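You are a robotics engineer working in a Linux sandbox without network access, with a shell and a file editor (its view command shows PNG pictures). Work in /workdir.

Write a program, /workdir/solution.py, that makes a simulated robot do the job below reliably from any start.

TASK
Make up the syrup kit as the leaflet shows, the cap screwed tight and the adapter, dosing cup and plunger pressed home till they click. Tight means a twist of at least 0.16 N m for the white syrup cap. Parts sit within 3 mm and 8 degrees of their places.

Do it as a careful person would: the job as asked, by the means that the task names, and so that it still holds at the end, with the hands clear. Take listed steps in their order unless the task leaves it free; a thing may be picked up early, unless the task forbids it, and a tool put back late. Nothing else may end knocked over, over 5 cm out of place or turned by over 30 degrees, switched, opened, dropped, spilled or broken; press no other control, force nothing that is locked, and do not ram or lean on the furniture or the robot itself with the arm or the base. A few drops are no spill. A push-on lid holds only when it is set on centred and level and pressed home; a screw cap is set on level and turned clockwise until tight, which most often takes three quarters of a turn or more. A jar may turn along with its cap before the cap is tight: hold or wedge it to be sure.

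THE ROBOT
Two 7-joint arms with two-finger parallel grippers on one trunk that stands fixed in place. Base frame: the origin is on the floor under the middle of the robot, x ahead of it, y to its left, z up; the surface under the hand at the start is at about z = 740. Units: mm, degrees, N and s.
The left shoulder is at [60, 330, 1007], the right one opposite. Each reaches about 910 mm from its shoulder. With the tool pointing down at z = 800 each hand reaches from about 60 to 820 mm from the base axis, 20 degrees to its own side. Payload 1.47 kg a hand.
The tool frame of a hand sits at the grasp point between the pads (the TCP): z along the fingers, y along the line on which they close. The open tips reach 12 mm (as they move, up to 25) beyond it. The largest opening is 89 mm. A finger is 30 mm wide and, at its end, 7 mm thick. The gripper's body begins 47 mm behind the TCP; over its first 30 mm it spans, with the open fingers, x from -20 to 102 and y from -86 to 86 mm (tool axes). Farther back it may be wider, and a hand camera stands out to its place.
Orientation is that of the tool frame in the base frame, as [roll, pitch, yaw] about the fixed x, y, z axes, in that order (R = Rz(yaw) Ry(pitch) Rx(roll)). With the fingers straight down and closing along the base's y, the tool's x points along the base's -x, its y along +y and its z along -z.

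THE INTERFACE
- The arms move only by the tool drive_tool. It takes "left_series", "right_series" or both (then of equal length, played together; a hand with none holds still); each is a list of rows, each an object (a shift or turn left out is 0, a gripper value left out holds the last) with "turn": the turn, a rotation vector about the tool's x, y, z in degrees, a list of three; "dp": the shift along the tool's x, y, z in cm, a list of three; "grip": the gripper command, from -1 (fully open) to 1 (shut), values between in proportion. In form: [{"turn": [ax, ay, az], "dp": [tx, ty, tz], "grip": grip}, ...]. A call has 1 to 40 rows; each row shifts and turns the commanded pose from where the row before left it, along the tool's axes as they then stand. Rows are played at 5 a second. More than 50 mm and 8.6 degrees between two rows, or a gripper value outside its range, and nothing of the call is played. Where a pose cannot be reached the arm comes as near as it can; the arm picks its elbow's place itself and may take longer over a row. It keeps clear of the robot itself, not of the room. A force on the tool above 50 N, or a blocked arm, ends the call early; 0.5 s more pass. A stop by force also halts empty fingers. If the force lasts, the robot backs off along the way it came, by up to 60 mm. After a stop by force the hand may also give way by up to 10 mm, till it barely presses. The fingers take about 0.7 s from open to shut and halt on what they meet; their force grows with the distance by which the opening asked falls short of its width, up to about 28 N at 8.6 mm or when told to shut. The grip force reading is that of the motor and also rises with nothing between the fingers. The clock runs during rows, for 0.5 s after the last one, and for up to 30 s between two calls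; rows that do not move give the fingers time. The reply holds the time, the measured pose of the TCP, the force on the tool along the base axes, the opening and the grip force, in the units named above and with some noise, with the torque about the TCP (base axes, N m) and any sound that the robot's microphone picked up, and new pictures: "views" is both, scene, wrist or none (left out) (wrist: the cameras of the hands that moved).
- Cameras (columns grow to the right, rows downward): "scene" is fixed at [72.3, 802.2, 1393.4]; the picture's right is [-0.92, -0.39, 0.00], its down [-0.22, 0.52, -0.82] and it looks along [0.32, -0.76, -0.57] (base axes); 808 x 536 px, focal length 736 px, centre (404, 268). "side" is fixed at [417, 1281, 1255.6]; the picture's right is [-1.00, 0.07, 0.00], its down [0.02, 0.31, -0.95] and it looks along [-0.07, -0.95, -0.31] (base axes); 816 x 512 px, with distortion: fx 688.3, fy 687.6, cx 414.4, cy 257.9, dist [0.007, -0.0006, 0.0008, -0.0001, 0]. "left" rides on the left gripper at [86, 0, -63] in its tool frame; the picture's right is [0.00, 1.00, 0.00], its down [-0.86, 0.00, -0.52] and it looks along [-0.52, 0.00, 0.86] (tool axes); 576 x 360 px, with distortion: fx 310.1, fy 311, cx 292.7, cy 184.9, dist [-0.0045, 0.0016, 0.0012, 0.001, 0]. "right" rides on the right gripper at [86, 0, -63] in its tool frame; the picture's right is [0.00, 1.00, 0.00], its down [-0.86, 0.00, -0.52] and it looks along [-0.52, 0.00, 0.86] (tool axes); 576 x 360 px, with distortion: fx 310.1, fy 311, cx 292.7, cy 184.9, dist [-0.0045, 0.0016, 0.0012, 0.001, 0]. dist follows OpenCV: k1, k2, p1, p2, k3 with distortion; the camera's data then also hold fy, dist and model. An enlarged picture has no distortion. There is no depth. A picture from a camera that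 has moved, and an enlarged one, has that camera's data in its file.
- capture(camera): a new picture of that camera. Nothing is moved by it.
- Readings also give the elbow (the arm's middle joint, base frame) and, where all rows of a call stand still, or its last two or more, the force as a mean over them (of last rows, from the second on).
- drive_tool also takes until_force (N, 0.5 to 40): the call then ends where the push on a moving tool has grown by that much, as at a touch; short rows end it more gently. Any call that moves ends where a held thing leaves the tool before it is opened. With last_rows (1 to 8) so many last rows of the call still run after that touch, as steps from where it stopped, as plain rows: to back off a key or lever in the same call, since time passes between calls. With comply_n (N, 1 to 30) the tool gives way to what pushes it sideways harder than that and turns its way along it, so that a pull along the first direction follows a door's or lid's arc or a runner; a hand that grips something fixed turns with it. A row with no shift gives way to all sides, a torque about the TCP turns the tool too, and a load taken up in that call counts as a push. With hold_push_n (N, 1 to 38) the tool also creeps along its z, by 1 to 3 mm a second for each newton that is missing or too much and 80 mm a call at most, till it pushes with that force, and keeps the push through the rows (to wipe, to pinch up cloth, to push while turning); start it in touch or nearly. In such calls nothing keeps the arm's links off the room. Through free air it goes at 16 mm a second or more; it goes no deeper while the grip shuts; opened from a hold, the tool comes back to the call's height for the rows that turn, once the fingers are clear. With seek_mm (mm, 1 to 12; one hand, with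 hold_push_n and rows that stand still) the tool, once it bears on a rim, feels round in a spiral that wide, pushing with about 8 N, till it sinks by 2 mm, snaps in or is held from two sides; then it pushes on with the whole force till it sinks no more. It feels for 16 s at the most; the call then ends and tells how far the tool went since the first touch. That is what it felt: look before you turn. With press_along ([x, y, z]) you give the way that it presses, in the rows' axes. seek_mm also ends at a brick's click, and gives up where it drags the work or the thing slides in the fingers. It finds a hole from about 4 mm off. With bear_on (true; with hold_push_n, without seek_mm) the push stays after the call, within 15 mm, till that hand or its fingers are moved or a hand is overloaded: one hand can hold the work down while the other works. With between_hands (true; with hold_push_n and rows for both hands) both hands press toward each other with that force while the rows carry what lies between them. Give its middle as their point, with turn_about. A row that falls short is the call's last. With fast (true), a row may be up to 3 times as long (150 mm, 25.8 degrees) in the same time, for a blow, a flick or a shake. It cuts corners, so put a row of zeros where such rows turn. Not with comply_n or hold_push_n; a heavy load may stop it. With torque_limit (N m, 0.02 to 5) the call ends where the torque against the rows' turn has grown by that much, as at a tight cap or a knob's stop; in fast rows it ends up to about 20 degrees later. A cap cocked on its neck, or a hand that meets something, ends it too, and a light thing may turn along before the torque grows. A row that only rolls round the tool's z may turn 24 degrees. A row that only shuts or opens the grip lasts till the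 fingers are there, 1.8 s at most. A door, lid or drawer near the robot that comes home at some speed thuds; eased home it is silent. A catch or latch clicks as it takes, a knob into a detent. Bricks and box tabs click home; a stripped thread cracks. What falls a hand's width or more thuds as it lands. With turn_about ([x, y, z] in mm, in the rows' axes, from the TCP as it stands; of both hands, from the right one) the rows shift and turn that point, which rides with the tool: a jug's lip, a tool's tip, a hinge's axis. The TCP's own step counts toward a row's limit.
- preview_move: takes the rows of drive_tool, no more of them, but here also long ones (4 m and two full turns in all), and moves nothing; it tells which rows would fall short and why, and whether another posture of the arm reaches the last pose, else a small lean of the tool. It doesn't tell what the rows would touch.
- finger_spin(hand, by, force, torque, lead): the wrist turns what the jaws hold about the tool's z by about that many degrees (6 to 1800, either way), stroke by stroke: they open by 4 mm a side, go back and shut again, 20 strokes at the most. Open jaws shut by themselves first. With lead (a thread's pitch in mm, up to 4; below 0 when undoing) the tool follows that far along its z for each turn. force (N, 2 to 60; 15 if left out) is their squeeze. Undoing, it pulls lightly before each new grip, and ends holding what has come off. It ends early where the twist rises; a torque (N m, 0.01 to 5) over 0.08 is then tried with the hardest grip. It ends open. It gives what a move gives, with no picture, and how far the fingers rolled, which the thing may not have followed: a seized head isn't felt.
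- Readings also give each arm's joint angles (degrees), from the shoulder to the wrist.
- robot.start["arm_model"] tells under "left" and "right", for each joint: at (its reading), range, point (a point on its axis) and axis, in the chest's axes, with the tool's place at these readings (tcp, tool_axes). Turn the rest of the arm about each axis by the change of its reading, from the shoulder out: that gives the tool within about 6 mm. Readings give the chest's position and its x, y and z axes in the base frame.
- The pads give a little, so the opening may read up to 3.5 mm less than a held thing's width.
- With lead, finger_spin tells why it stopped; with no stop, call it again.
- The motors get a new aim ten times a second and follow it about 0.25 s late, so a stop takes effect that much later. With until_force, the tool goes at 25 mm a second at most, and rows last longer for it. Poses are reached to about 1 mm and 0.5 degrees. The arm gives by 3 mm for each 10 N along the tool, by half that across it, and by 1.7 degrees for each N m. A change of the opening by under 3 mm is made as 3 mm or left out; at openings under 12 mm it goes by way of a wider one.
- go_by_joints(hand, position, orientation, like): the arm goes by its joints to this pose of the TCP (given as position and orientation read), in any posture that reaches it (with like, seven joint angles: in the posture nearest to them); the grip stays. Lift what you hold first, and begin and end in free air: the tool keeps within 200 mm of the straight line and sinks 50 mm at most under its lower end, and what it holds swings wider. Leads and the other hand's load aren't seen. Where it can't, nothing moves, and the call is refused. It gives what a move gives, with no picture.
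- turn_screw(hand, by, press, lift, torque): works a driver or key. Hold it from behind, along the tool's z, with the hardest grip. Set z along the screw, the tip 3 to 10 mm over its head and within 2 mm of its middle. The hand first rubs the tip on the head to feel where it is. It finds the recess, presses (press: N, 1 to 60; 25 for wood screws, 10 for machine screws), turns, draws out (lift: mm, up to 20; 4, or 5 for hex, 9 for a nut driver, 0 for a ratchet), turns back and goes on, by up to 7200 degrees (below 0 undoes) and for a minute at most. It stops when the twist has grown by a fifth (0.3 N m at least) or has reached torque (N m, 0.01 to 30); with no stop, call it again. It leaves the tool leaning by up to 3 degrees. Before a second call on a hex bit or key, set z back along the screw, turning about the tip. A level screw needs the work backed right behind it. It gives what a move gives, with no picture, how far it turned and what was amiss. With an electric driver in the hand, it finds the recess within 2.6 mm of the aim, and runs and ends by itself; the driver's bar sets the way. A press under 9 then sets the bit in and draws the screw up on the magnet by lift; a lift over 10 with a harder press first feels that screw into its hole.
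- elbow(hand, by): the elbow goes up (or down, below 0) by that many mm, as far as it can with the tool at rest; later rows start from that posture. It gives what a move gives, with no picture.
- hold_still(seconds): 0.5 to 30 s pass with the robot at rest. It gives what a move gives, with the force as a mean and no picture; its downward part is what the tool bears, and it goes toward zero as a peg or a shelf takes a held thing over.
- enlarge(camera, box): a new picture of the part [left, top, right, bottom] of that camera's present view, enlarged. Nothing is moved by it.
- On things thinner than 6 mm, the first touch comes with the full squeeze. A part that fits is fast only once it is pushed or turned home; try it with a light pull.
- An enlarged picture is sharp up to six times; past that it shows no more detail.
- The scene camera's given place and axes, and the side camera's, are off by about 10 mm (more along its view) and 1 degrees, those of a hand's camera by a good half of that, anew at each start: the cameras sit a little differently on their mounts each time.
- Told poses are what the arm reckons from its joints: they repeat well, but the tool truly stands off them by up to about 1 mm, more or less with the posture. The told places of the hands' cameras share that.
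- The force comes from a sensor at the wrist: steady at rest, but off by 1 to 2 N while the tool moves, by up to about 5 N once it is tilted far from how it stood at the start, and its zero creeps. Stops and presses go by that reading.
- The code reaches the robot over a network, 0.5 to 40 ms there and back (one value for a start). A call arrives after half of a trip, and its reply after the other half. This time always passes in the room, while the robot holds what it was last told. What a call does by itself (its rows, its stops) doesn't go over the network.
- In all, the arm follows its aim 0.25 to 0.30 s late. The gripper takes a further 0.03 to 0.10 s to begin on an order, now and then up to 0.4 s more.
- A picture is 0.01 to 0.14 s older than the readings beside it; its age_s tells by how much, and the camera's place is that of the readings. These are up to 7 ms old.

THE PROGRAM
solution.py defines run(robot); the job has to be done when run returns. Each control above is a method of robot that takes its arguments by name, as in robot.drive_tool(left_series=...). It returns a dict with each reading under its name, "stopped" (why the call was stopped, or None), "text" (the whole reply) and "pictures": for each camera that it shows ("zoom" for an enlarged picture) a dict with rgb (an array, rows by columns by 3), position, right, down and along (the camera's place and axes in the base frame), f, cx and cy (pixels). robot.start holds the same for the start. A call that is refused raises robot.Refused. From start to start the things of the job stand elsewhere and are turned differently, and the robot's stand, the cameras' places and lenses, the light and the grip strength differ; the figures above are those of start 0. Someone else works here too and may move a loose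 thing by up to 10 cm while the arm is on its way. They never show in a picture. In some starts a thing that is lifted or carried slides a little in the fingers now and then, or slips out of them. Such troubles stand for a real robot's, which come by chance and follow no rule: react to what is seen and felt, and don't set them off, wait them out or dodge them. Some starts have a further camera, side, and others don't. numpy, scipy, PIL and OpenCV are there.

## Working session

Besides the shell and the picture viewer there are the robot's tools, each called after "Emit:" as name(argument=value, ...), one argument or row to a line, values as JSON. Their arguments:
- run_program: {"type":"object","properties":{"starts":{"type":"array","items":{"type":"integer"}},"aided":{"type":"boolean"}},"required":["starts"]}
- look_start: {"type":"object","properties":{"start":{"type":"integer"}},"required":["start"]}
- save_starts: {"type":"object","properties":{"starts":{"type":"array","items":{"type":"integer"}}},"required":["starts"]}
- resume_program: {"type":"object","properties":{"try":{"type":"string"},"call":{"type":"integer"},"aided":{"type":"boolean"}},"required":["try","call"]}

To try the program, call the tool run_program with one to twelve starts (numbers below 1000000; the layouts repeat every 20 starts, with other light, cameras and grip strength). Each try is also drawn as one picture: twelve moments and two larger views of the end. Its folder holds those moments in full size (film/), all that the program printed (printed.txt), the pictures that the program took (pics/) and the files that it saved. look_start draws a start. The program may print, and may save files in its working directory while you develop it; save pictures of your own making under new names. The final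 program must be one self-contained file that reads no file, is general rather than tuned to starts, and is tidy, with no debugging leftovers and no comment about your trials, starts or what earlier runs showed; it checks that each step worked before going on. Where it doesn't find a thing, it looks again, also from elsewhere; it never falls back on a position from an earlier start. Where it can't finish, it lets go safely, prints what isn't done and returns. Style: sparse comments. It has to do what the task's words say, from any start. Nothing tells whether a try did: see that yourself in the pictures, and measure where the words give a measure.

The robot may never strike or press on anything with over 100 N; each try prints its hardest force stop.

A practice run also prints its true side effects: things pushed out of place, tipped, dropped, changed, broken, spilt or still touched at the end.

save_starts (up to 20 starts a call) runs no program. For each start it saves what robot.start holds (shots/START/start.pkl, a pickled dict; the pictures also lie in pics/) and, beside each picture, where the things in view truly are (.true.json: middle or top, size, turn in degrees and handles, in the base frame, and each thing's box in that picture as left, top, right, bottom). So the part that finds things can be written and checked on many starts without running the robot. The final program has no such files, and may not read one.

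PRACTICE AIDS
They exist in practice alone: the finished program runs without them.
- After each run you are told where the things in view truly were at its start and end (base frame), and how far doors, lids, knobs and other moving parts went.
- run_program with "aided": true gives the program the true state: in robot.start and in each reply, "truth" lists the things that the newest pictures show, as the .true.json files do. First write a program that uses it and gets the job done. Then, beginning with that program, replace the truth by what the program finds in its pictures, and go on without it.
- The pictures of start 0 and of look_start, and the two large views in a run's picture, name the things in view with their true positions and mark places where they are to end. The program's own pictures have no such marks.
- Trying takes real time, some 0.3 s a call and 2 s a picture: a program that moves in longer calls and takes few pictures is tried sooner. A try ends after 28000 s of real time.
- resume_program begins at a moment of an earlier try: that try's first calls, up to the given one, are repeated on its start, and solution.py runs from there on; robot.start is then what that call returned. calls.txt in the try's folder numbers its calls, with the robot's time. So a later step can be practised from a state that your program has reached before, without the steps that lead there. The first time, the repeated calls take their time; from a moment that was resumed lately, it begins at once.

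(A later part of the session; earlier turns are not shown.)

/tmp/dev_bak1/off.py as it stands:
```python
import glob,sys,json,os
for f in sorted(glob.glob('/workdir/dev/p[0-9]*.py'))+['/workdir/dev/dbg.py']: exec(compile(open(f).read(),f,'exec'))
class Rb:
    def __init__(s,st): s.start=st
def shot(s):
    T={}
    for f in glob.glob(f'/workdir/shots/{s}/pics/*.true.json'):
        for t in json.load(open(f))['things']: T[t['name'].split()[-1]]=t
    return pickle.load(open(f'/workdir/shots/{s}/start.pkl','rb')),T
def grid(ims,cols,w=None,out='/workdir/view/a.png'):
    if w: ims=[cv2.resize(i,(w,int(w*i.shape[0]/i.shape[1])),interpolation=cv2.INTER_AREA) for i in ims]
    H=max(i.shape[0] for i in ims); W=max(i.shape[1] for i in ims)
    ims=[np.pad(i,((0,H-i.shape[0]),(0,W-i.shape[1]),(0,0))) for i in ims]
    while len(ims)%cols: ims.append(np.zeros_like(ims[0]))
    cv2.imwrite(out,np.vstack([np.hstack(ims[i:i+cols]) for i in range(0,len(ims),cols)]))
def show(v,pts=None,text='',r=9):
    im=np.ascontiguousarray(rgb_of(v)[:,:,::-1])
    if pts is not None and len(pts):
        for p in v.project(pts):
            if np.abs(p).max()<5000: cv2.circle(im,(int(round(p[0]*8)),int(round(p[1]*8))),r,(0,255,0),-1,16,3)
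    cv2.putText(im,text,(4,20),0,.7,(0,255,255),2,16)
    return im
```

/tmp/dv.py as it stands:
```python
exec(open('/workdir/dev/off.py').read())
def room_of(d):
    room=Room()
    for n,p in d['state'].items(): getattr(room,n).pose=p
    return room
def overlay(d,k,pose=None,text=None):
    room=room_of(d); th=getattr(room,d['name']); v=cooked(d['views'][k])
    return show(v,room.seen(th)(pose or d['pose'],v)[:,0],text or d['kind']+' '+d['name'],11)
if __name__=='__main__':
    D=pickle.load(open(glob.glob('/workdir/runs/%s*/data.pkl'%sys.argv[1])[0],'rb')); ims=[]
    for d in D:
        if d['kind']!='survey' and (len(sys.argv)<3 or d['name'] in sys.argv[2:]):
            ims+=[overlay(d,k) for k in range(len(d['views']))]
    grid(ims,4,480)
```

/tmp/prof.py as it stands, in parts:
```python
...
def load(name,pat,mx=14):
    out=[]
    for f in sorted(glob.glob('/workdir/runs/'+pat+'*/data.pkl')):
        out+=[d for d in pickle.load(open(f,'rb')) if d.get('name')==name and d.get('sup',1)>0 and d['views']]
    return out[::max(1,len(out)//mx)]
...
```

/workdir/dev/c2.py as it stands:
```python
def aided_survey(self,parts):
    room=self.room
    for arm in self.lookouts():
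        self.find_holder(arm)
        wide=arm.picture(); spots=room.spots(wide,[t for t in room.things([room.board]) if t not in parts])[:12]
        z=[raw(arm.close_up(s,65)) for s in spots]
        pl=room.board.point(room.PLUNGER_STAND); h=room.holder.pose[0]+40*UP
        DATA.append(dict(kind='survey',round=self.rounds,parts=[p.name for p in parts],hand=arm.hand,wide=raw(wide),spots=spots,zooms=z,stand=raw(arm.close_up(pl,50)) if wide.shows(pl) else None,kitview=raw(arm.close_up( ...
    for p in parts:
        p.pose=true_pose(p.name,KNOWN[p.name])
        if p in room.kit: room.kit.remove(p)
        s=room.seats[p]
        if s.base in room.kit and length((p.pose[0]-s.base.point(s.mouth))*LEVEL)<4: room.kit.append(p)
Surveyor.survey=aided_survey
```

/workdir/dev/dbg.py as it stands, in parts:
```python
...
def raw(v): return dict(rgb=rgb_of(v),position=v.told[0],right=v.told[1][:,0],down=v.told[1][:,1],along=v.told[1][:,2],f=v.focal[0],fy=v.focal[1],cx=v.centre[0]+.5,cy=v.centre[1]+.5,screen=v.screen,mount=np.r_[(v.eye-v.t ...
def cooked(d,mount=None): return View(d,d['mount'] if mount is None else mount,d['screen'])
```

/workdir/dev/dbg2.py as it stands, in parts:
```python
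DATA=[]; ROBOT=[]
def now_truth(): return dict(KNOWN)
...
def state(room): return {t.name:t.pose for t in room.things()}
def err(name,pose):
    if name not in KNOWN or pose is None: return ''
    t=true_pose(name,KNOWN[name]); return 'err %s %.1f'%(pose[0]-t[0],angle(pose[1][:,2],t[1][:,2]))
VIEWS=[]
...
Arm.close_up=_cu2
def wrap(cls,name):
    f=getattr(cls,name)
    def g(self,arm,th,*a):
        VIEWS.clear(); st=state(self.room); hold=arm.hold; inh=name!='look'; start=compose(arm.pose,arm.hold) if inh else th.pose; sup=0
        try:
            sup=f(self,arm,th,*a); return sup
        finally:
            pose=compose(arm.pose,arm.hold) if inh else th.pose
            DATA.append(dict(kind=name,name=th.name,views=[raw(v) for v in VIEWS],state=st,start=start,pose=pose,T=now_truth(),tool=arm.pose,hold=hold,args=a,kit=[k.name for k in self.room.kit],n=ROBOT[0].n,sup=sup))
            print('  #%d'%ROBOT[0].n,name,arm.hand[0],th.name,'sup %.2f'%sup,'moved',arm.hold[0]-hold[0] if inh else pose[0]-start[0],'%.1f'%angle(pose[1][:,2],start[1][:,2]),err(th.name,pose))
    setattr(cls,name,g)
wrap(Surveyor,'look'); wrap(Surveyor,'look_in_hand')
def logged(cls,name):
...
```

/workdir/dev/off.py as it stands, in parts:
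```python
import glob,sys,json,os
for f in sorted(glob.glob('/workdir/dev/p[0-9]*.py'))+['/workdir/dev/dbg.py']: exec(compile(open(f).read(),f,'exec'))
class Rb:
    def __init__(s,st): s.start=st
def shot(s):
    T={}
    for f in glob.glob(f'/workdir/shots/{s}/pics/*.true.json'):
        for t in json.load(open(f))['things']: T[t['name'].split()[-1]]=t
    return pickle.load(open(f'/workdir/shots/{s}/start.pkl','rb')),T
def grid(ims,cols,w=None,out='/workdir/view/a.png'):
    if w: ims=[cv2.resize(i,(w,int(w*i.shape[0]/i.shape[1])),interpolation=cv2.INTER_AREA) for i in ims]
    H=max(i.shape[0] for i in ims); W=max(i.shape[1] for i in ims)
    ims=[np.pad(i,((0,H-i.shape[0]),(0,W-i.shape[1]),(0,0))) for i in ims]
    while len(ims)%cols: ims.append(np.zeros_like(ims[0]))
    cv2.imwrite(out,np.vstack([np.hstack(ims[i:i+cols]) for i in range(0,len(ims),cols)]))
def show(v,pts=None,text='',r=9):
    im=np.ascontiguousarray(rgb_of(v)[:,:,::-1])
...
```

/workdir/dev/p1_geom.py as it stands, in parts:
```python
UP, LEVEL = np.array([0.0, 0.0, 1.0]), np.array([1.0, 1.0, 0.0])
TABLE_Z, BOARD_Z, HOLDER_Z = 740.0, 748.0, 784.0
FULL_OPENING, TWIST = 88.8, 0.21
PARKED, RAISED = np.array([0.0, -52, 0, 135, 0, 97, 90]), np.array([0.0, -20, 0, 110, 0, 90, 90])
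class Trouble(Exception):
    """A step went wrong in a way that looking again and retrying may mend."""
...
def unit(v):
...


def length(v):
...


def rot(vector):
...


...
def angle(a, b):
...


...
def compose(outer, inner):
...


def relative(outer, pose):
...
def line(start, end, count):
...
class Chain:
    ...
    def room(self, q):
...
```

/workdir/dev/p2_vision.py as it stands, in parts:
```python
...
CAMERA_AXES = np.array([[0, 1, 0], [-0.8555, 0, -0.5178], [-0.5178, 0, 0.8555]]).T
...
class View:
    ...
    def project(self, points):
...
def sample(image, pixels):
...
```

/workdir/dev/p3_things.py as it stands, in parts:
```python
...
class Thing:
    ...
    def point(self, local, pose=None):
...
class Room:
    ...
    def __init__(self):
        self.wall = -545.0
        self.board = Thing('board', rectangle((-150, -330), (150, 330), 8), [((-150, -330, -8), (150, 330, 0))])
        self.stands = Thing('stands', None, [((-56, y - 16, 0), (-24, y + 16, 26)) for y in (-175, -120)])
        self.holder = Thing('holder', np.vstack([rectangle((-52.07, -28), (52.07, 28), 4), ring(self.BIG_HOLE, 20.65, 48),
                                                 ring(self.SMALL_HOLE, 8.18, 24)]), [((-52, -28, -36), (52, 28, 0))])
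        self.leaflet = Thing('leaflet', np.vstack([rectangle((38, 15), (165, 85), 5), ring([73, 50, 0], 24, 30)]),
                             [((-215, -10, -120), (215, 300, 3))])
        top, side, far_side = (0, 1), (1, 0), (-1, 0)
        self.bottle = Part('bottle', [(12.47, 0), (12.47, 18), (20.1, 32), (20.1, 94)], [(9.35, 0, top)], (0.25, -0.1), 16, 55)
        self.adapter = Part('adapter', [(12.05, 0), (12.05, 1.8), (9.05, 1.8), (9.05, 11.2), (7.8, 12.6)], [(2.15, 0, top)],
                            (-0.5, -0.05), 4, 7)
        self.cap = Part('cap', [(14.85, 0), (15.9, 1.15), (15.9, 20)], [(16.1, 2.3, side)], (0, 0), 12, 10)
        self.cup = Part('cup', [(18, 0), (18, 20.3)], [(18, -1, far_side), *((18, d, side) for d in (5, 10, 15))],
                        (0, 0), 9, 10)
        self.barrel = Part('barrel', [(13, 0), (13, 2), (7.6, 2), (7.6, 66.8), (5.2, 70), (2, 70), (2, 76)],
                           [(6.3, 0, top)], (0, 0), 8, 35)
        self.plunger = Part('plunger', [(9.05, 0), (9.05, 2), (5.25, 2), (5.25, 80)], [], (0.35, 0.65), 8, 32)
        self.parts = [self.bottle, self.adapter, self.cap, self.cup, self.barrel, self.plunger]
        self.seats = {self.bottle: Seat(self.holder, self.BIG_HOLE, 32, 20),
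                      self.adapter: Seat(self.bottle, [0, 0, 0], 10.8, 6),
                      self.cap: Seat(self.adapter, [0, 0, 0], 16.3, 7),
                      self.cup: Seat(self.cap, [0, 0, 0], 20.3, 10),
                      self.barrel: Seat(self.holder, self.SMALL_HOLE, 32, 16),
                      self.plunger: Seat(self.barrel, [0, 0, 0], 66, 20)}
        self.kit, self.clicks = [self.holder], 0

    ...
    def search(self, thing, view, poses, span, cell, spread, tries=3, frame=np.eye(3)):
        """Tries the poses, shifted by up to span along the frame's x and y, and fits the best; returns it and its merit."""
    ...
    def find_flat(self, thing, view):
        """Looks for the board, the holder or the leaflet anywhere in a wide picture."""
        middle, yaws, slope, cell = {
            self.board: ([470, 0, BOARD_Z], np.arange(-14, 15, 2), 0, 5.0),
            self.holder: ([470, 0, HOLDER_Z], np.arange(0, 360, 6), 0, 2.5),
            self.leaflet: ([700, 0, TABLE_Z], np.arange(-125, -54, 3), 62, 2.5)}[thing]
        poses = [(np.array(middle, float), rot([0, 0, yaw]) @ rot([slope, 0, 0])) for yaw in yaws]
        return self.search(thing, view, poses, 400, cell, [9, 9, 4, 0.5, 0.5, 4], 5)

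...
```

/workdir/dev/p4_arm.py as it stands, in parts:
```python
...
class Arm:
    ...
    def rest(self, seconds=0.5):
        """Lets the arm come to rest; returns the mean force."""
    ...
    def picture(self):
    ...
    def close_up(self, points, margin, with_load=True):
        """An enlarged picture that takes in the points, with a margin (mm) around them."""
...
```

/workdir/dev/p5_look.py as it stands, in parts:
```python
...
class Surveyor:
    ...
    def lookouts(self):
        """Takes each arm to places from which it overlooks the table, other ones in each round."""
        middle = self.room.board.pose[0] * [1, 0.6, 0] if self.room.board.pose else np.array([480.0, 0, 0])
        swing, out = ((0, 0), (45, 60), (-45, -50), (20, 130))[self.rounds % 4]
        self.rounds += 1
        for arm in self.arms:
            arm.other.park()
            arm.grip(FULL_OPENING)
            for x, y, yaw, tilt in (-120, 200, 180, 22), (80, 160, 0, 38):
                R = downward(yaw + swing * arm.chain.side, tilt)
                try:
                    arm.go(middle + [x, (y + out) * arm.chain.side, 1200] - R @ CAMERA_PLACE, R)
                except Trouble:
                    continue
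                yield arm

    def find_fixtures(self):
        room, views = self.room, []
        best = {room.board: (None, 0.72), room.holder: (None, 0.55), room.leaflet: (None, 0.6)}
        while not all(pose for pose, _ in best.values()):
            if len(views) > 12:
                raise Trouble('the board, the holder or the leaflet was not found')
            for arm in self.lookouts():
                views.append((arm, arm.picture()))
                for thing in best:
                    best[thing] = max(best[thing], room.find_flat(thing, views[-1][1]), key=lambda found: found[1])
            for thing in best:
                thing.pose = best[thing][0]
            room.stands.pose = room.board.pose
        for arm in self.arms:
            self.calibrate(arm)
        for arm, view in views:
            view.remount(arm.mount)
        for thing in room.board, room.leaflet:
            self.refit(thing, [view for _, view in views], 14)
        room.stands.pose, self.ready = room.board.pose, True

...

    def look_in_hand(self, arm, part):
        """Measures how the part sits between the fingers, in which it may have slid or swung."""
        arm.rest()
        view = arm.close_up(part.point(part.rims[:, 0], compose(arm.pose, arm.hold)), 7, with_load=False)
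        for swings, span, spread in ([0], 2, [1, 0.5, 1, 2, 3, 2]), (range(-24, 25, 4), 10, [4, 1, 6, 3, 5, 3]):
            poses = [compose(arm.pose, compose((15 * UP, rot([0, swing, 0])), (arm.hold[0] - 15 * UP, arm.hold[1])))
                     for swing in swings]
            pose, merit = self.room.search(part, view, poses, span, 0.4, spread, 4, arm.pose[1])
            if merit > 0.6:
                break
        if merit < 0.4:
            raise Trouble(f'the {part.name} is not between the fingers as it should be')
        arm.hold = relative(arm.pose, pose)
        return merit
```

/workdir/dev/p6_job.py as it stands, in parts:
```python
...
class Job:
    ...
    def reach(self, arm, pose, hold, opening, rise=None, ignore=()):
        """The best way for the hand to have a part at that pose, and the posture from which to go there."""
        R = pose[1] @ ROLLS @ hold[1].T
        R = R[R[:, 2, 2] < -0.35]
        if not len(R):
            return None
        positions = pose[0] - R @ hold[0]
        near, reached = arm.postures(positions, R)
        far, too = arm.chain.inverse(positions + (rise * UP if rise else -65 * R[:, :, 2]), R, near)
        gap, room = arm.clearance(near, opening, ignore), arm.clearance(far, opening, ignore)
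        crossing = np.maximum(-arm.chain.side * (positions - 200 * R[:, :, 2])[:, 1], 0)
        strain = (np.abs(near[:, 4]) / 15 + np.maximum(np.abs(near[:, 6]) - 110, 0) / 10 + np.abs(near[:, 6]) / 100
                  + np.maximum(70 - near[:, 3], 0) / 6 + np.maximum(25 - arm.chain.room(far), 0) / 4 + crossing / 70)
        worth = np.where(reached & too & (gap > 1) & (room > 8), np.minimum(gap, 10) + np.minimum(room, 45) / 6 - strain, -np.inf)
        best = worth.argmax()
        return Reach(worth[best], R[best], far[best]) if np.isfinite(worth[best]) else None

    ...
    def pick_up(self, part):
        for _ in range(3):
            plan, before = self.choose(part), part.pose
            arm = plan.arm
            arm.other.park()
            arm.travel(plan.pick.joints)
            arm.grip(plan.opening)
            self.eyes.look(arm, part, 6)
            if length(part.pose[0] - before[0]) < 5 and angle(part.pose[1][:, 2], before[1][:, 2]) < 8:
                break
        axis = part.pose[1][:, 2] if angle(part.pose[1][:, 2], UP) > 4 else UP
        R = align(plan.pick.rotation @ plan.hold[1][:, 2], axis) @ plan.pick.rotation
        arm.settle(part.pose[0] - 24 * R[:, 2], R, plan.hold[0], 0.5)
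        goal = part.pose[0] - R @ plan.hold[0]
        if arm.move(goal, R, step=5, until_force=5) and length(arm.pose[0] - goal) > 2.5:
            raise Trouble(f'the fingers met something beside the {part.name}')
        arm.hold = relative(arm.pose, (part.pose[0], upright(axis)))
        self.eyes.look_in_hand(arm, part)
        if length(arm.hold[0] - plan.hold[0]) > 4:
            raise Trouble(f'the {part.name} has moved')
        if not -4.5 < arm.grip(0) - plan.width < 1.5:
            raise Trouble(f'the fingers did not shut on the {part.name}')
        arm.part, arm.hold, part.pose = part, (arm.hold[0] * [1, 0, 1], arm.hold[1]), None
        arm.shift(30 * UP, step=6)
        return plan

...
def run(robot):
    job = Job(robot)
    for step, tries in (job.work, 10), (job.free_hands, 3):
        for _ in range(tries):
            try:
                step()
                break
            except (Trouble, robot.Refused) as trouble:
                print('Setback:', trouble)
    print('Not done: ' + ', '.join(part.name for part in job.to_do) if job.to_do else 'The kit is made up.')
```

```bash
cd /workdir; python3 - <<'E'
p='dev/p3_things.py'; s=open(p).read()
s=s.replace("""[(12.47, 0), (12.47, 18), (20.1, 32), (20.1, 94)], [(9.35, 0, top)], (0.25, -0.1), 16, 55)""",
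"""[(12.47, 0), (12.47, 17.5), (17.2, 23.5), (20.1, 33), (20.1, 92.2), (18.3, 94)],
                           [(9.35, 0, top), *((20.1, d, side) for d in (35.5, 43.9, 77.5))], (0.25, -0.1), 16, 55)""")
s=s.replace('''        poses = [(np.array(middle, float), rot([0, 0, yaw]) @ rot([slope, 0, 0])) for yaw in yaws]
        return self.search(thing, view, poses, 400, cell, [9, 9, 4, 0.5, 0.5, 4], 5)''','''        middle, span = (thing.pose[0], 130) if thing.pose else (np.array(middle, float), 400)
        poses = [(middle, rot([0, 0, yaw]) @ rot([slope, 0, 0])) for yaw in yaws]
        return self.search(thing, view, poses, span, cell, [9, 9, 4, 0.5, 0.5, 4], 5)''')
s=s.replace('"""Looks for the board, the holder or the leaflet anywhere in a wide picture."""','"""Looks for the board, the holder or the leaflet in a wide picture: anywhere, or round where it was."""')
open(p,'w').write(s)

p='dev/p5_look.py'; s=open(p).read()
s=s.replace("((0, 0), (45, 60), (-45, -50), (20, 130))[self.rounds % 4]","((0, 0), (20, 30), (-20, -60), (-8, 70))[self.rounds % 4]")
s=s.replace("room.stands.pose, self.ready = room.board.pose, True","room.stands.pose, self.ready, self.rounds = room.board.pose, True, 0")
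i=s.index("    def look_in_hand(")
s=s[:i]+'''    def look_in_hand(self, arm, part):
        """How the part sits between the fingers, in which it may have slid or swung; None where it isn't made out."""
        arm.rest()
        view = arm.close_up(part.point(part.rims[:, 0], compose(arm.pose, arm.hold)), 7, with_load=False)
        found = []
        for swings, span, spread in ([0], 2, [1, 0.5, 1, 1, 2, 1]), (range(-24, 25, 4), 10, [4, 1, 6, 3, 5, 3]):
            poses = [compose(arm.pose, compose((PADS, rot([0, swing, 0])), (arm.hold[0] - PADS, arm.hold[1]))) for swing in swings]
            found.append(self.room.search(part, view, poses, span, 0.4, spread, 4, arm.pose[1]))
        pose, merit = found[found[1][1] > found[0][1] + 0.12]
        return relative(arm.pose, pose) if merit > 0.33 else None


'''
open(p,'w').write(s)
p='dev/p1_geom.py'; s=open(p).read()
s=s.replace("FULL_OPENING, TWIST = 88.8, 0.21","FULL_OPENING, PADS, TWIST = 88.8, 15 * UP, 0.21")
open(p,'w').write(s)
p='dev/p6_job.py'; s=open(p).read()
s=s.replace('''        self.eyes.look_in_hand(arm, part)
        if length(arm.hold[0] - plan.hold[0]) > 4:
''','''        seen = self.eyes.look_in_hand(arm, part)
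        if not seen or length(part.point((PADS - arm.hold[0]) @ arm.hold[1], seen) - PADS) > 4:
''')
s=s.replace("            self.eyes.look_in_hand(arm, part)\n","            arm.hold = self.eyes.look_in_hand(arm, part) or arm.hold\n")
s=s.replace("        self.eyes.look_in_hand(arm, part)\n        mouth","        arm.hold = self.eyes.look_in_hand(arm, part) or arm.hold\n        mouth")
s=s.replace("/ 4 + crossing / 70)","/ 4 + crossing / 70\n                  + 2 * ((R @ CAMERA_AXES)[:, 2, 2] > -0.5))")
open(p,'w').write(s)
p='dev/dbg2.py'; s=open(p).read()
i=s.index("def wrap("); j=s.index("wrap(Surveyor,'look')")
s=s[:i]+'''MER=[]; _se=Room.search
def _se2(self,*a,**k):
    r=_se(self,*a,**k); MER.append(r[1]); return r
Room.search=_se2
def wrap(cls,name):
    f=getattr(cls,name)
    def g(self,arm,th,*a):
        VIEWS.clear(); MER.clear(); st=state(self.room); hold=arm.hold; inh=name!='look'; start=compose(arm.pose,arm.hold) if inh else th.pose; r=None
        try:
            r=f(self,arm,th,*a); return r
        finally:
            pose=compose(arm.pose,r or hold) if inh else th.pose; sup=max(MER) if inh else r or 0
            DATA.append(dict(kind=name,name=th.name,views=[raw(v) for v in VIEWS],state=st,start=start,pose=pose,T=now_truth(),tool=arm.pose,hold=hold,args=a,kit=[k.name for k in self.room.kit],n=ROBOT[0].n,sup=sup,held=bool(arm.part)))
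            print('  #%d'%ROBOT[0].n,name,arm.hand[0],th.name,'sup %.2f'%sup,np.array(MER),'moved',(r or hold)[0]-hold[0] if inh else pose[0]-start[0],'%.1f'%angle(pose[1][:,2],start[1][:,2]),err(th.name,pose))
    setattr(cls,name,g)
'''+s[j:]
s=s.replace("(job.work, 10)","")
open(p,'w').write(s)
p='dev/c2.py'; s=open(p).read()
s=s.replace("    room=self.room\n","    room=self.room\n    if self.rounds>3: raise Trouble('enough')\n")
open(p,'w').write(s)
E
grep -n "FULL_OPENING, PADS" dev/*.py; dev/mk.sh dev/dbg.py dev/dbg2.py dev/c2.py
```

```text
dev/p1_geom.py:3:FULL_OPENING, PADS, TWIST = 88.8, 15 * UP, 0.21
```

Emit:
run_program(
  starts=[52,45,47,43,50,55],
  aided=true,
)

```text
start 52: the program ran to its end; ended at 784 s after 755 calls; force stops 0; side effects: none; picture: runs/031_start52/film.png
truly, at the start (base frame, mm): beige kit holder middle [451.0, 43.0, 766.0], turned -93.0 degrees; brown syrup bottle middle [352.0, 102.0, 795.0], turned -47.0 degrees; oral syringe barrel middle [423.0, -49.0, 758.0], turned -134.0 degrees; teal neck adapter middle [441.0, 234.0, 754.0], turned -175.0 degrees; white syrup cap middle [376.0, 208.0, 758.0], turned -53.0 degrees; clear dosing cup middle [509.0, -56.0, 759.0], turned 81.0 degrees; purple plunger middle [373.0, -129.0, 788.0], turned -93.0 degrees; syrup work board middle [421.0, 44.0, 757.0], turned -93.0 degrees; syrup leaflet middle [744.0, 62.0, 873.0], turned -87.0 degrees
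truly, at the end (base frame, mm): beige kit holder middle [458.0, 37.0, 766.0], turned -96.0 degrees; brown syrup bottle middle [461.0, 58.0, 799.0], turned -62.0 degrees; oral syringe barrel middle [454.0, 2.0, 790.0], turned 171.0 degrees; teal neck adapter middle [461.0, 58.0, 841.0], turned 138.0 degrees; white syrup cap middle [461.0, 58.0, 841.0], turned 94.0 degrees; clear dosing cup middle [461.0, 58.0, 842.0], turned 101.0 degrees; purple plunger middle [454.0, 2.0, 803.0], turned -77.0 degrees
Setback: the barrel is not where it was
Setback: the plunger is not where it was
The kit is made up.

start 45: the program ran to its end; ended at 868 s after 812 calls; force stops 0; side effects: none; picture: runs/031_start45/film.png
truly, at the start (base frame, mm): beige kit holder middle [512.0, 21.0, 766.0], turned -91.0 degrees; brown syrup bottle middle [521.0, -98.0, 795.0], turned -177.0 degrees; oral syringe barrel middle [387.0, -147.0, 758.0], turned -34.0 degrees; teal neck adapter middle [655.0, -2.0, 746.0], turned -109.0 degrees; white syrup cap middle [451.0, 115.0, 758.0], turned -93.0 degrees; clear dosing cup middle [385.0, -41.0, 759.0], turned 33.0 degrees; purple plunger middle [439.0, -153.0, 788.0], turned -91.0 degrees; syrup work board middle [482.0, 21.0, 757.0], turned -91.0 degrees
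truly, at the end (base frame, mm): beige kit holder middle [513.0, 18.0, 766.0], turned -94.0 degrees; brown syrup bottle middle [515.0, 40.0, 799.0], turned 104.0 degrees; oral syringe barrel middle [510.0, -17.0, 790.0], turned 101.0 degrees; teal neck adapter middle [515.0, 40.0, 841.0], turned 130.0 degrees; white syrup cap middle [515.0, 40.0, 841.0], turned -12.0 degrees; clear dosing cup middle [515.0, 40.0, 842.0], turned 58.0 degrees; purple plunger middle [484.0, -168.0, 769.0], turned -66.0 degrees
Setback: the bottle slipped out of the fingers
Setback: the barrel is not where it was
Setback: the plunger did not go into its place
Setback: the plunger is not where it was
Setback: enough
Setback: enough
Setback: enough
Setback: enough
Setback: enough
Setback: enough
Not done: plunger

start 47: the program ran to its end; ended at 706 s after 719 calls; force stops 0; side effects: none; picture: runs/031_start47/film.png
truly, at the start (base frame, mm): beige kit holder middle [408.0, 171.0, 766.0], turned -89.0 degrees; brown syrup bottle middle [261.0, 404.0, 795.0], turned 171.0 degrees; oral syringe barrel middle [487.0, 84.0, 758.0], turned -166.0 degrees; teal neck adapter middle [288.0, 328.0, 754.0], turned -2.0 degrees; white syrup cap middle [243.0, 160.0, 758.0], turned -74.0 degrees; clear dosing cup middle [450.0, -149.0, 759.0], turned 34.0 degrees; purple plunger middle [342.0, -6.0, 788.0], turned -89.0 degrees; syrup leaflet middle [727.0, 43.0, 873.0], turned -109.0 degrees; syrup work board middle [378.0, 170.0, 757.0], turned -89.0 degrees
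truly, at the end (base frame, mm): beige kit holder middle [412.0, 167.0, 766.0], turned -90.0 degrees; brown syrup bottle middle [412.0, 188.0, 799.0], turned 126.0 degrees; oral syringe barrel middle [483.0, 83.0, 758.0], turned -167.0 degrees; teal neck adapter middle [412.0, 188.0, 841.0], turned -48.0 degrees; white syrup cap middle [412.0, 188.0, 841.0], turned 118.0 degrees; clear dosing cup middle [412.0, 188.0, 842.0], turned 63.0 degrees; purple plunger middle [342.0, -6.0, 788.0], turned -89.0 degrees; syrup work board middle [378.0, 170.0, 757.0], turned -89.0 degrees
Setback: the barrel is not where it was
Setback: the barrel is not where it was
Setback: the barrel is not where it was
Setback: the barrel is not where it was
Setback: enough
Setback: enough
Setback: enough
Setback: enough
Setback: enough
Setback: enough
Not done: barrel, plunger

start 43: the program ran to its end; ended at 637 s after 651 calls; force stops 0; side effects: none; picture: runs/031_start43/film.png
truly, at the start (base frame, mm): beige kit holder middle [571.0, -65.0, 766.0], turned -88.0 degrees; brown syrup bottle middle [533.0, 48.0, 795.0], turned 178.0 degrees; oral syringe barrel middle [695.0, -94.0, 755.0], turned 44.0 degrees; teal neck adapter middle [594.0, 214.0, 754.0], turned 43.0 degrees; white syrup cap middle [508.0, 129.0, 758.0], turned 146.0 degrees; clear dosing cup middle [597.0, -283.0, 759.0], turned -39.0 degrees; purple plunger middle [507.0, -243.0, 788.0], turned -88.0 degrees; syrup work board middle [541.0, -67.0, 757.0], turned -88.0 degrees
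truly, at the end (base frame, mm): beige kit holder middle [572.0, -68.0, 766.0], turned -89.0 degrees; brown syrup bottle middle [572.0, -46.0, 799.0], turned 160.0 degrees; oral syringe barrel middle [695.0, -94.0, 755.0], turned 44.0 degrees; teal neck adapter middle [572.0, -46.0, 841.0], turned 6.0 degrees; white syrup cap middle [572.0, -46.0, 841.0], turned -43.0 degrees; clear dosing cup middle [572.0, -46.0, 842.0], turned -8.0 degrees; purple plunger middle [507.0, -243.0, 788.0], turned -88.0 degrees
Setback: the adapter has moved
Setback: the barrel is not where it was
Setback: the barrel is not where it was
Setback: the barrel is not where it was
Setback: enough
Setback: enough
Setback: enough
Setback: enough
Setback: enough
Setback: enough
Not done: barrel, plunger

start 50: the program ran to its end; ended at 651 s after 570 calls; force stops 0; side effects: none; picture: runs/031_start50/film.png
truly, at the start (base frame, mm): beige kit holder middle [419.0, -191.0, 766.0], turned -94.0 degrees; brown syrup bottle middle [282.0, -110.0, 795.0], turned 127.0 degrees; oral syringe barrel middle [514.0, -176.0, 758.0], turned -167.0 degrees; teal neck adapter middle [447.0, -274.0, 754.0], turned 85.0 degrees; white syrup cap middle [490.0, 87.0, 758.0], turned 55.0 degrees; clear dosing cup middle [517.0, -369.0, 759.0], turned 178.0 degrees; purple plunger middle [336.0, -360.0, 788.0], turned -94.0 degrees; syrup work board middle [389.0, -189.0, 757.0], turned -94.0 degrees; syrup leaflet middle [724.0, -119.0, 873.0], turned -102.0 degrees
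truly, at the end (base frame, mm): beige kit holder middle [421.0, -187.0, 766.0], turned -94.0 degrees; brown syrup bottle middle [423.0, -165.0, 799.0], turned 75.0 degrees; oral syringe barrel middle [419.0, -221.0, 790.0], turned -175.0 degrees; teal neck adapter middle [423.0, -165.0, 841.0], turned 151.0 degrees; white syrup cap middle [423.0, -165.0, 841.0], turned -167.0 degrees; clear dosing cup middle [423.0, -165.0, 842.0], turned -151.0 degrees; purple plunger middle [419.0, -221.0, 803.0], turned -77.0 degrees; syrup work board middle [389.0, -188.0, 757.0], turned -94.0 degrees
Setback: the plunger is not where it was
The kit is made up.

start 55: the program ran to its end; ended at 715 s after 702 calls; force stops 0; side effects: none; picture: runs/031_start55/film.png
truly, at the start (base frame, mm): beige kit holder middle [570.0, 7.0, 766.0], turned -90.0 degrees; brown syrup bottle middle [430.0, 167.0, 795.0], turned 74.0 degrees; oral syringe barrel middle [453.0, 112.0, 758.0], turned -50.0 degrees; teal neck adapter middle [578.0, 106.0, 754.0], turned -128.0 degrees; white syrup cap middle [579.0, -89.0, 758.0], turned 59.0 degrees; clear dosing cup middle [467.0, -24.0, 759.0], turned -137.0 degrees; purple plunger middle [501.0, -169.0, 788.0], turned -90.0 degrees; syrup work board middle [540.0, 7.0, 757.0], turned -90.0 degrees
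truly, at the end (base frame, mm): beige kit holder middle [573.0, 7.0, 766.0], turned -93.0 degrees; brown syrup bottle middle [575.0, 28.0, 799.0], turned -21.0 degrees; oral syringe barrel middle [450.0, 115.0, 758.0], turned -50.0 degrees; teal neck adapter middle [575.0, 28.0, 841.0], turned 25.0 degrees; white syrup cap middle [575.0, 28.0, 841.0], turned 105.0 degrees; clear dosing cup middle [575.0, 28.0, 842.0], turned -123.0 degrees; purple plunger middle [501.0, -169.0, 788.0], turned -90.0 degrees
Setback: the barrel is not where it was
Setback: the barrel is not where it was
Setback: the barrel is not where it was
Setback: the barrel is not where it was
Setback: enough
Setback: enough
Setback: enough
Setback: enough
Setback: enough
Setback: enough
Not done: barrel, plunger
```

```bash
cd /workdir; for s in 52 45 50; do echo == $s; sed -n '/pick_up barrel/,$p' runs/031_start$s/log.txt | grep -v "find_holder\|-> \|free_hands\|enough" | cut -c1-215; done;  for s in 47 43 55; do echo == $s; grep "look . barrel" runs/031_start$s/log.txt | cut -c1-200; done; grep -B2 "adapter has moved" runs/031_start43/log.txt
```

```text
== 52
#438 pick_up barrel
  #449 look l barrel sup 0.00 [0.35 0.34] moved [0. 0. 0.] 0.0 err [2.54 2.53 0.  ] 1.0
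Setback: the barrel is not where it was
#531 pick_up barrel
  #544 look l barrel sup 0.47 [0.42 0.49] moved [-0.59 -1.64  0.19] 2.1 err [-0.59 -1.64  0.19] 2.1
  #548 look_in_hand l barrel sup 0.80 [0.45 0.8 ] moved [-0.43  0.39  0.12] 1.8 err [-1.17 -1.73  0.06] 2.9
  #553 look_in_hand l barrel sup 0.68 [0.63 0.68] moved [0.83 0.19 0.28] 1.0 err [-1.13 -1.75  0.96] 2.6
#553 put_down left 
     l drive t 603.8 [317.3, 47.6, 780.8] F [-0.6, 0.9, 0.8] Tz -0.01 w 15.2 stop 6 (left): FORCE
  #565 look l barrel sup 0.71 [0.6  0.41] moved [ 0.2  -5.97 -0.52] 1.9 err [-0.31 -4.95  0.56] 6.9
#565 pick_up barrel
  #577 look r barrel sup 0.55 [0.64 0.36] moved [-0.12 -0.1  -0.09] 0.2 err [-0.44 -5.04  0.47] 7.1
  #584 look_in_hand r barrel sup 0.87 [0.87 0.87] moved [ 0.37 -0.39  0.11] 0.3 err [-0.17 -4.84  0.74] 7.0
#586 set_in right barrel
  #596 look r holder sup 0.87 [0.8 0. ] moved [-0.08 -1.19  0.13] 0.2 err [ 0.48 -1.88  0.01] 0.2
  #598 look_in_hand r barrel sup 0.58 [0.57 0.58] moved [ 0.62 -0.79 -0.2 ] 1.2 err [ 1.08 -2.38 -0.98] 2.0
     r drive t 656.6 [467.9, -15.7, 808.8] F [2.1, -1.9, 1.7] Tz 0.06 w 14.8 stop 19 (right): FORCE
  #612 look r barrel sup 0.98 [0.92 0.82] moved [-0.05 -0.07 -1.32] 0.2 err [-0.39 -0.8  -0.21] 0.2
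#612 pick_up plunger
  #622 look r plunger sup 0.89 [0.94 0.85] moved [-0.39  0.1   0.05] 0.5 err [-0.39  0.1   0.05] 0.5
  #629 look_in_hand r plunger sup 0.88 [0.86 0.88] moved [-1.   -0.2   0.89] 0.7 err [-1.13 -0.12 -0.44] 0.7
#631 set_in right plunger
  #639 look r barrel sup 0.92 [0.91 0.89] moved [-0.34 -0.04  0.48] 0.4 err [-0.73 -0.84  0.27] 0.4
  #641 look_in_hand r plunger sup 0.89 [0.89 0.88] moved [-0.67 -0.26  0.49] 0.4 err [-0.27 -0.6  -0.44] 0.6
  #655 look r plunger sup 0.50 [0.49 0.49] moved [8.03 5.9  0.2 ] 1.6 err [ 7.32  5.85 18.86] 1.5
#655 press plunger
  #663 look r plunger sup 0.00 [0.32 0.51] moved [0. 0. 0.] 0.0 err [ 7.32  5.85 18.86] 1.5
Setback: the plunger is not where it was
#731 press plunger
  #742 look l plunger sup 0.96 [0.84 0.98] moved [-0.33 -0.35 -0.44] 0.7 err [-0.33 -0.35 -0.44] 0.7
     l drive t 769.8 [454.3, 2.2, 868.6] F [-0.7, 1.1, 1.4] Tz 0.0 w 0.0 stop 5 (left): FORCE
     l drive t 774.4 [454.4, 2.9, 866.6] F [-1.2, 1.6, 17.0] Tz -0.01 w 0.0 heard: snap
The kit is made up.
== 45
#538 pick_up barrel
  #547 look l barrel sup 0.87 [0.41 0.35] moved [-0.96  0.69  0.84] 2.3 err [-0.96  0.69  0.84] 2.3
  #554 look_in_hand l barrel sup 0.95 [0.95 0.95] moved [ 0.32 -0.21  0.39] 0.1 err [-0.98  0.41  0.66] 2.4
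  #559 look_in_hand l barrel sup 0.87 [0.86 0.87] moved [ 0.17 -0.44  0.68] 0.3 err [-1.71  0.17  1.26] 2.1
#559 put_down left 
     l drive t 600.9 [378.1, 21.6, 775.9] F [0.0, -0.2, 0.8] Tz 0.01 w 14.8 stop 6 (left): FORCE
  #572 look l barrel sup 0.00 [0.25 0.27] moved [0. 0. 0.] 0.0 err [-1.04  7.47  1.66] 2.4
Setback: the barrel is not where it was
#623 pick_up barrel
  #632 look r barrel sup 0.85 [0.79 0.86] moved [-0.24 -0.72 -0.58] 1.1 err [-0.24 -0.72 -0.58] 1.1
  #636 look_in_hand r barrel sup 0.83 [0.83 0.83] moved [ 0.15 -0.05 -0.27] 0.4 err [-0.81 -0.83 -0.24] 1.1
#638 set_in right barrel
  #649 look r holder sup 0.90 [0.76 0.89] moved [ 0.42  0.03 -0.17] 0.0 err [ 0.58  0.47 -0.56] 0.1
  #651 look_in_hand r barrel sup 0.99 [0.95 0.99] moved [ 0.07  0.05 -0.03] 0.4 err [0.73 0.65 0.51] 0.2
     r drive t 676.0 [490.8, -27.5, 811.6] F [0.4, 0.0, 0.8] Tz 0.03 w 14.8 stop 19 (right): FORCE
  #665 look r barrel sup 0.98 [0.99 0.97] moved [ 0.19 -0.44 -0.65] 0.1 err [ 0.49  0.04 -0.21] 0.1
#665 pick_up plunger
  #676 look r plunger sup 0.89 [0.92 0.88] moved [ 0.27 -0.1  -0.49] 0.5 err [ 0.27 -0.1  -0.49] 0.5
  #683 look_in_hand r plunger sup 0.86 [0.81 0.86] moved [-0.1  -0.26  0.74] 0.3 err [ 0.07  0.05 -0.94] 0.3
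#685 set_in right plunger
  #693 look r barrel sup 0.94 [0.94 0.78] moved [-0.38 -0.31  0.06] 0.4 err [ 0.1  -0.28 -0.15] 0.3
  #695 look_in_hand r plunger sup 0.86 [0.52 0.86] moved [-2.45 -0.02  3.75] 2.2 err [-1.57 -1.21 -3.04] 2.2
     r drive t 721.9 [512.8, -14.6, 925.4] F [0.0, -0.5, 1.5] Tz 0.0 w 17.6 stop 6 (right): FORCE
     r drive t 739.0 [514.6, -8.9, 922.2] F [-1.5, 0.0, 7.5] Tz 0.02 w 17.6 the right tool went since the first touch: [0.3, 5.1, -2.9]
#705 set_in right plunger
  #713 look r barrel sup 0.87 [0.81 0.9 ] moved [ 3.76  3.79 -0.5 ] 0.7 err [-0.16  1.57 -0.73] 5.2
  #715 look_in_hand r plunger sup 0.89 [0.75 0.89] moved [-0.48  0.   -1.41] 3.4 err [-2.43 -1.46 -3.09] 1.6
     r drive t 755.4 [518.7, -11.1, 923.1] F [0.1, -0.4, 1.2] Tz 0.0 w 17.6 stop 6 (right): FORCE
     r drive t 772.5 [519.9, -9.6, 920.8] F [-0.7, -0.7, 7.7] Tz 0.0 w 17.6 the right tool went since the first touch: [0.7, 1.0, -2.0]
#725 set_in right plunger
  #733 look r barrel sup 0.86 [0.81 0.89] moved [ 3.73  4.13 -0.37] 0.3 err [-0.24  1.56 -0.68] 5.2
  #735 look_in_hand r plunger sup 0.95 [0.91 0.95] moved [-0.38 -0.02 -1.46] 0.3 err [-2.5  -2.58 -3.3 ] 2.0
     r drive t 789.2 [519.1, -11.4, 921.5] F [0.0, -0.2, 1.5] Tz -0.01 w 17.6 stop 6 (right): FORCE
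     r drive t 806.4 [519.7, -10.0, 918.9] F [-0.8, -1.6, 9.2] Tz -0.02 w 17.6 the right tool went since the first touch: [0.5, 1.2, -2.4]
Setback: the plunger did not go into its place
#745 put_down right 
#794 pick_up plunger
  #806 look l plunger sup 0.00 [0.09 0.19] moved [0. 0. 0.] 0.0 err [0. 0. 0.] 0.0
Setback: the plunger is not where it was
Not done: plunger
== 50
#393 pick_up barrel
  #403 look r barrel sup 0.48 [0.38 0.35] moved [-4.7  -1.69  0.17] 1.5 err [-0.7  -0.69  0.17] 1.5
  #411 look r barrel sup 0.88 [0.87 0.87] moved [-0.91  0.06  0.75] 1.0 err [-1.61 -0.63  0.92] 2.3
  #418 look_in_hand r barrel sup 0.91 [0.91 0.91] moved [-0.21  0.51 -0.12] 0.2 err [-1.75 -0.84  1.21] 2.3
#420 set_in right barrel
  #431 look r holder sup 0.89 [0.29 0.37] moved [0.28 1.77 4.58] 0.1 err [0.36 0.25 0.32] 0.1
  #433 look_in_hand r barrel sup 0.63 [0.59 0.63] moved [-0.27  0.2  -0.15] 0.1 err [ 0.55 -0.72  1.04] 1.1
     r drive t 519.9 [435.6, -238.2, 832.0] F [0.1, 1.0, 0.7] Tz 0.07 w 15.2 stop 8 (right): FORCE
     r drive t 538.4 [435.7, -239.4, 811.8] F [1.8, 4.4, 8.2] Tz 0.03 w 15.2 the right tool went since the first touch: [0.0, -1.1, 0.1]
  #448 look r barrel sup 0.99 [0.92 0.99] moved [-0.28  0.26 -0.33] 0.4 err [ 0.79 -0.41  0.94] 0.4
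#448 pick_up plunger
  #457 look r plunger sup 0.92 [0.96 0.88] moved [0.38 0.47 0.27] 0.5 err [0.38 0.47 0.27] 0.5
  #464 look_in_hand r plunger sup 0.89 [0.87 0.89] moved [-0.43  0.71  0.47] 0.5 err [ 0.15 -0.24  0.1 ] 0.5
#466 set_in right plunger
  #474 look r barrel sup 0.95 [0.95 0.98] moved [-0.96  0.9  -0.33] 0.6 err [-0.17  0.49  0.61] 0.4
  #476 look_in_hand r plunger sup 0.83 [0.83 0.83] moved [-0.78  0.15  0.19] 0.8 err [-0.31 -0.78 -0.31] 1.6
  #490 look r plunger sup 0.00 [0.51 0.64] moved [0. 0. 0.] 0.0 err [ 1.32  0.46 19.48] 0.3
Setback: the plunger is not where it was
#550 press plunger
  #558 look r plunger sup 0.99 [0.83 1.  ] moved [0.53 0.72 0.76] 0.4 err [0.53 0.72 0.76] 0.4
     r drive t 638.6 [419.0, -220.1, 868.9] F [0.1, 0.0, 1.5] Tz 0.01 w 0.0 stop 5 (right): FORCE
     r drive t 643.3 [418.8, -219.4, 867.1] F [-0.6, 0.1, 17.9] Tz 0.0 w 0.0 heard: snap
The kit is made up.
== 47
  #436 look l barrel sup 0.00 [0.37 0.43] moved [0. 0. 0.] 0.0 err [3.36 0.85 0.  ] 1.0
  #529 look l barrel sup 0.00 [0.27 0.27] moved [0. 0. 0.] 0.0 err [0. 0. 0.] 0.0
  #613 look l barrel sup 0.00 [0.31 0.29] moved [0. 0. 0.] 0.0 err [0. 0. 0.] 0.0
  #714 look l barrel sup 0.00 [0.32 0.3 ] moved [0. 0. 0.] 0.0 err [0. 0. 0.] 0.0
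== 43
  #524 look r barrel sup 0.00 [0.25 0.22] moved [0. 0. 0.] 0.0 err [0. 0. 0.] 0.0
  #585 look r barrel sup 0.00 [0.25 0.2 ] moved [0. 0. 0.] 0.0 err [0. 0. 0.] 0.0
  #645 look r barrel sup 0.00 [0.27 0.19] moved [0. 0. 0.] 0.0 err [0. 0. 0.] 0.0
== 55
  #484 look r barrel sup 0.00 [0.3  0.26] moved [0. 0. 0.] 0.0 err [ 3. -3.  0.] 0.0
  #579 look r barrel sup 0.00 [0.27 0.34] moved [0. 0. 0.] 0.0 err [0. 0. 0.] 0.0
  #641 look r barrel sup 0.00 [0.22 0.27] moved [0. 0. 0.] 0.0 err [0. 0. 0.] 0.0
  #695 look r barrel sup 0.00 [0.23 0.3 ] moved [0. 0. 0.] 0.0 err [0. 0. 0.] 0.0
  #180 look l adapter sup 0.97 [0.95 0.94] moved [-0.12  0.41  0.7 ] 0.1 err [-0.12  0.41  0.7 ] 0.1
  #184 look_in_hand l adapter sup 0.22 [0.17 0.22] moved [0. 0. 0.] 0.0 err [71.98 -1.59  0.8 ] 0.0
Setback: the adapter has moved
```

```bash
cd /workdir; cat > /tmp/ov.py <<'E'
exec(open('/tmp/dv.py').read().split("if __name__")[0])
ims=[]
for a in sys.argv[2:]:
    s,ns=a.split(':'); D=pickle.load(open(glob.glob('/workdir/runs/%s_start%s/data.pkl'%(sys.argv[1],s))[0],'rb'))
    for d in D:
        if str(d.get('n')) in ns.split(',') and d['kind']!='survey': ims+=[overlay(d,k,text='%s #%d'%(s,d['n'])) for k in range(len(d['views']))]
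grid(ims,3 if len(ims)<10 else 4,640 if len(ims)<10 else 480)
E
python3 /tmp/ov.py 031 47:529 43:524 55:579 45:695,735 50:476
```

```text
(no output)
```

View /workdir/view/a.png

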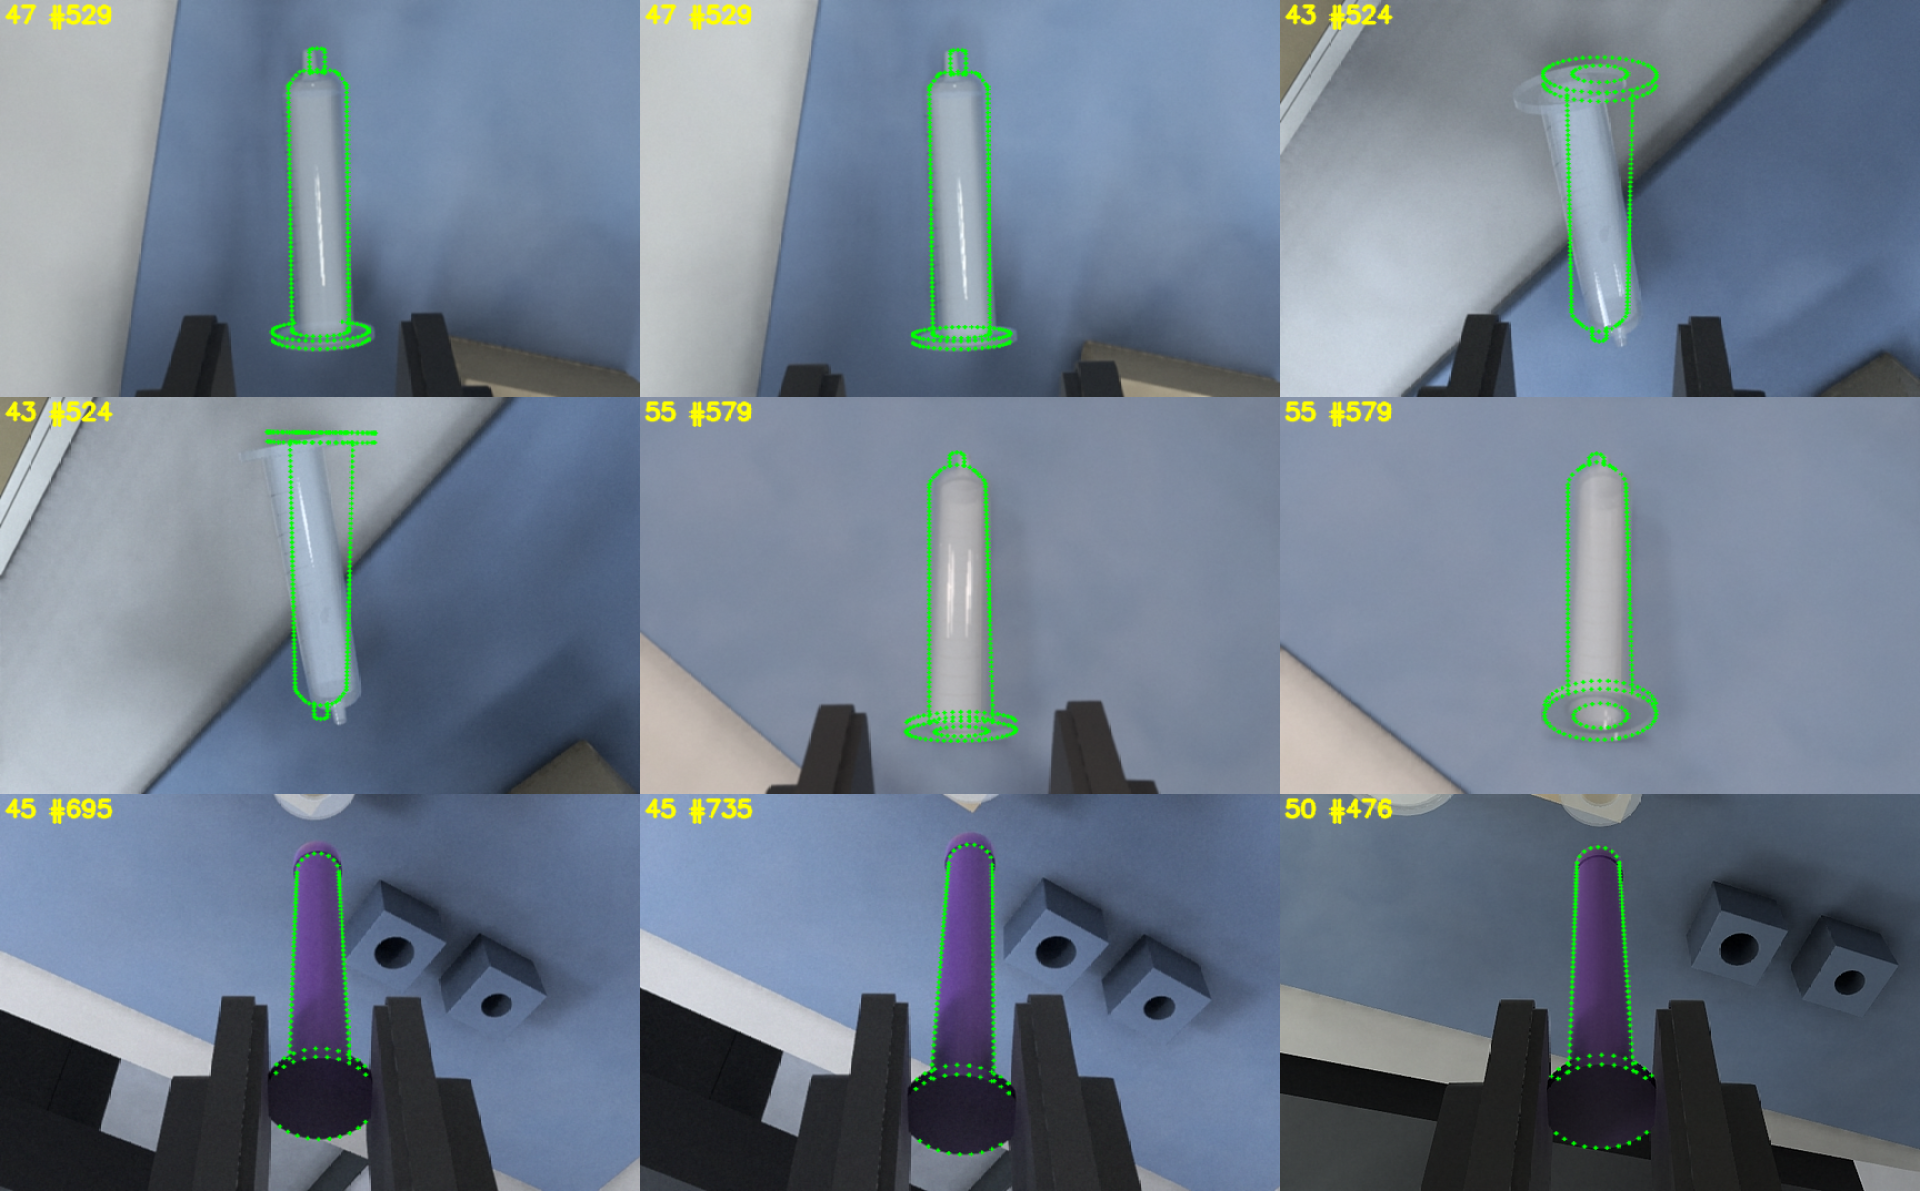

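```bash
cd /workdir; cat > /tmp/a.py <<'E'
exec(open('/tmp/dv.py').read().split("if __name__")[0])
def strip(v,p,L,R,k=14):
    n=unit(np.cross(p[1][:,2],v.eye-p[0])); dd=np.arange(-3,L,1/k); rr=np.arange(-R,R,1/k)
    P=p[0]-dd[None,:,None]*p[1][:,2]+rr[:,None,None]*n
    im=(np.exp(sample(v.shade,v.project(P)))-10)[:,:,::-1]; lo,hi=np.percentile(im,[.2,99.5]); im=((im-lo)/(hi-lo)*255).clip(0,255).astype('u1').copy()
    for j in range(0,L,5): cv2.line(im,((j+3)*k,0),((j+3)*k,20 if j%10==0 else 8),(0,255,255))
    for j in range(-R,R): cv2.line(im,(0,(j+R)*k),(16 if j%5==0 else 6,(j+R)*k),(0,255,255))
    return im
ims=[]
D=pickle.load(open('/workdir/runs/031_start45/data.pkl','rb'))
for d in D:
    if d.get('n')==806: ims+=[show(cooked(v)) for v in d['views']]
    if d.get('n')==735: ims.append(strip(cooked(d['views'][0]),d['pose'],96,12))
    if d.get('n')==547: ims.append(strip(cooked(d['views'][0]),d['pose'],96,14))
    if d.get('n')==651: ims.append(strip(cooked(d['views'][0]),d['pose'],96,14))
a=np.hstack([i[:350] for i in ims[-2:]]); grid(ims[:-2]+[a],1)
E
python3 /tmp/a.py
```

```text
(no output)
```

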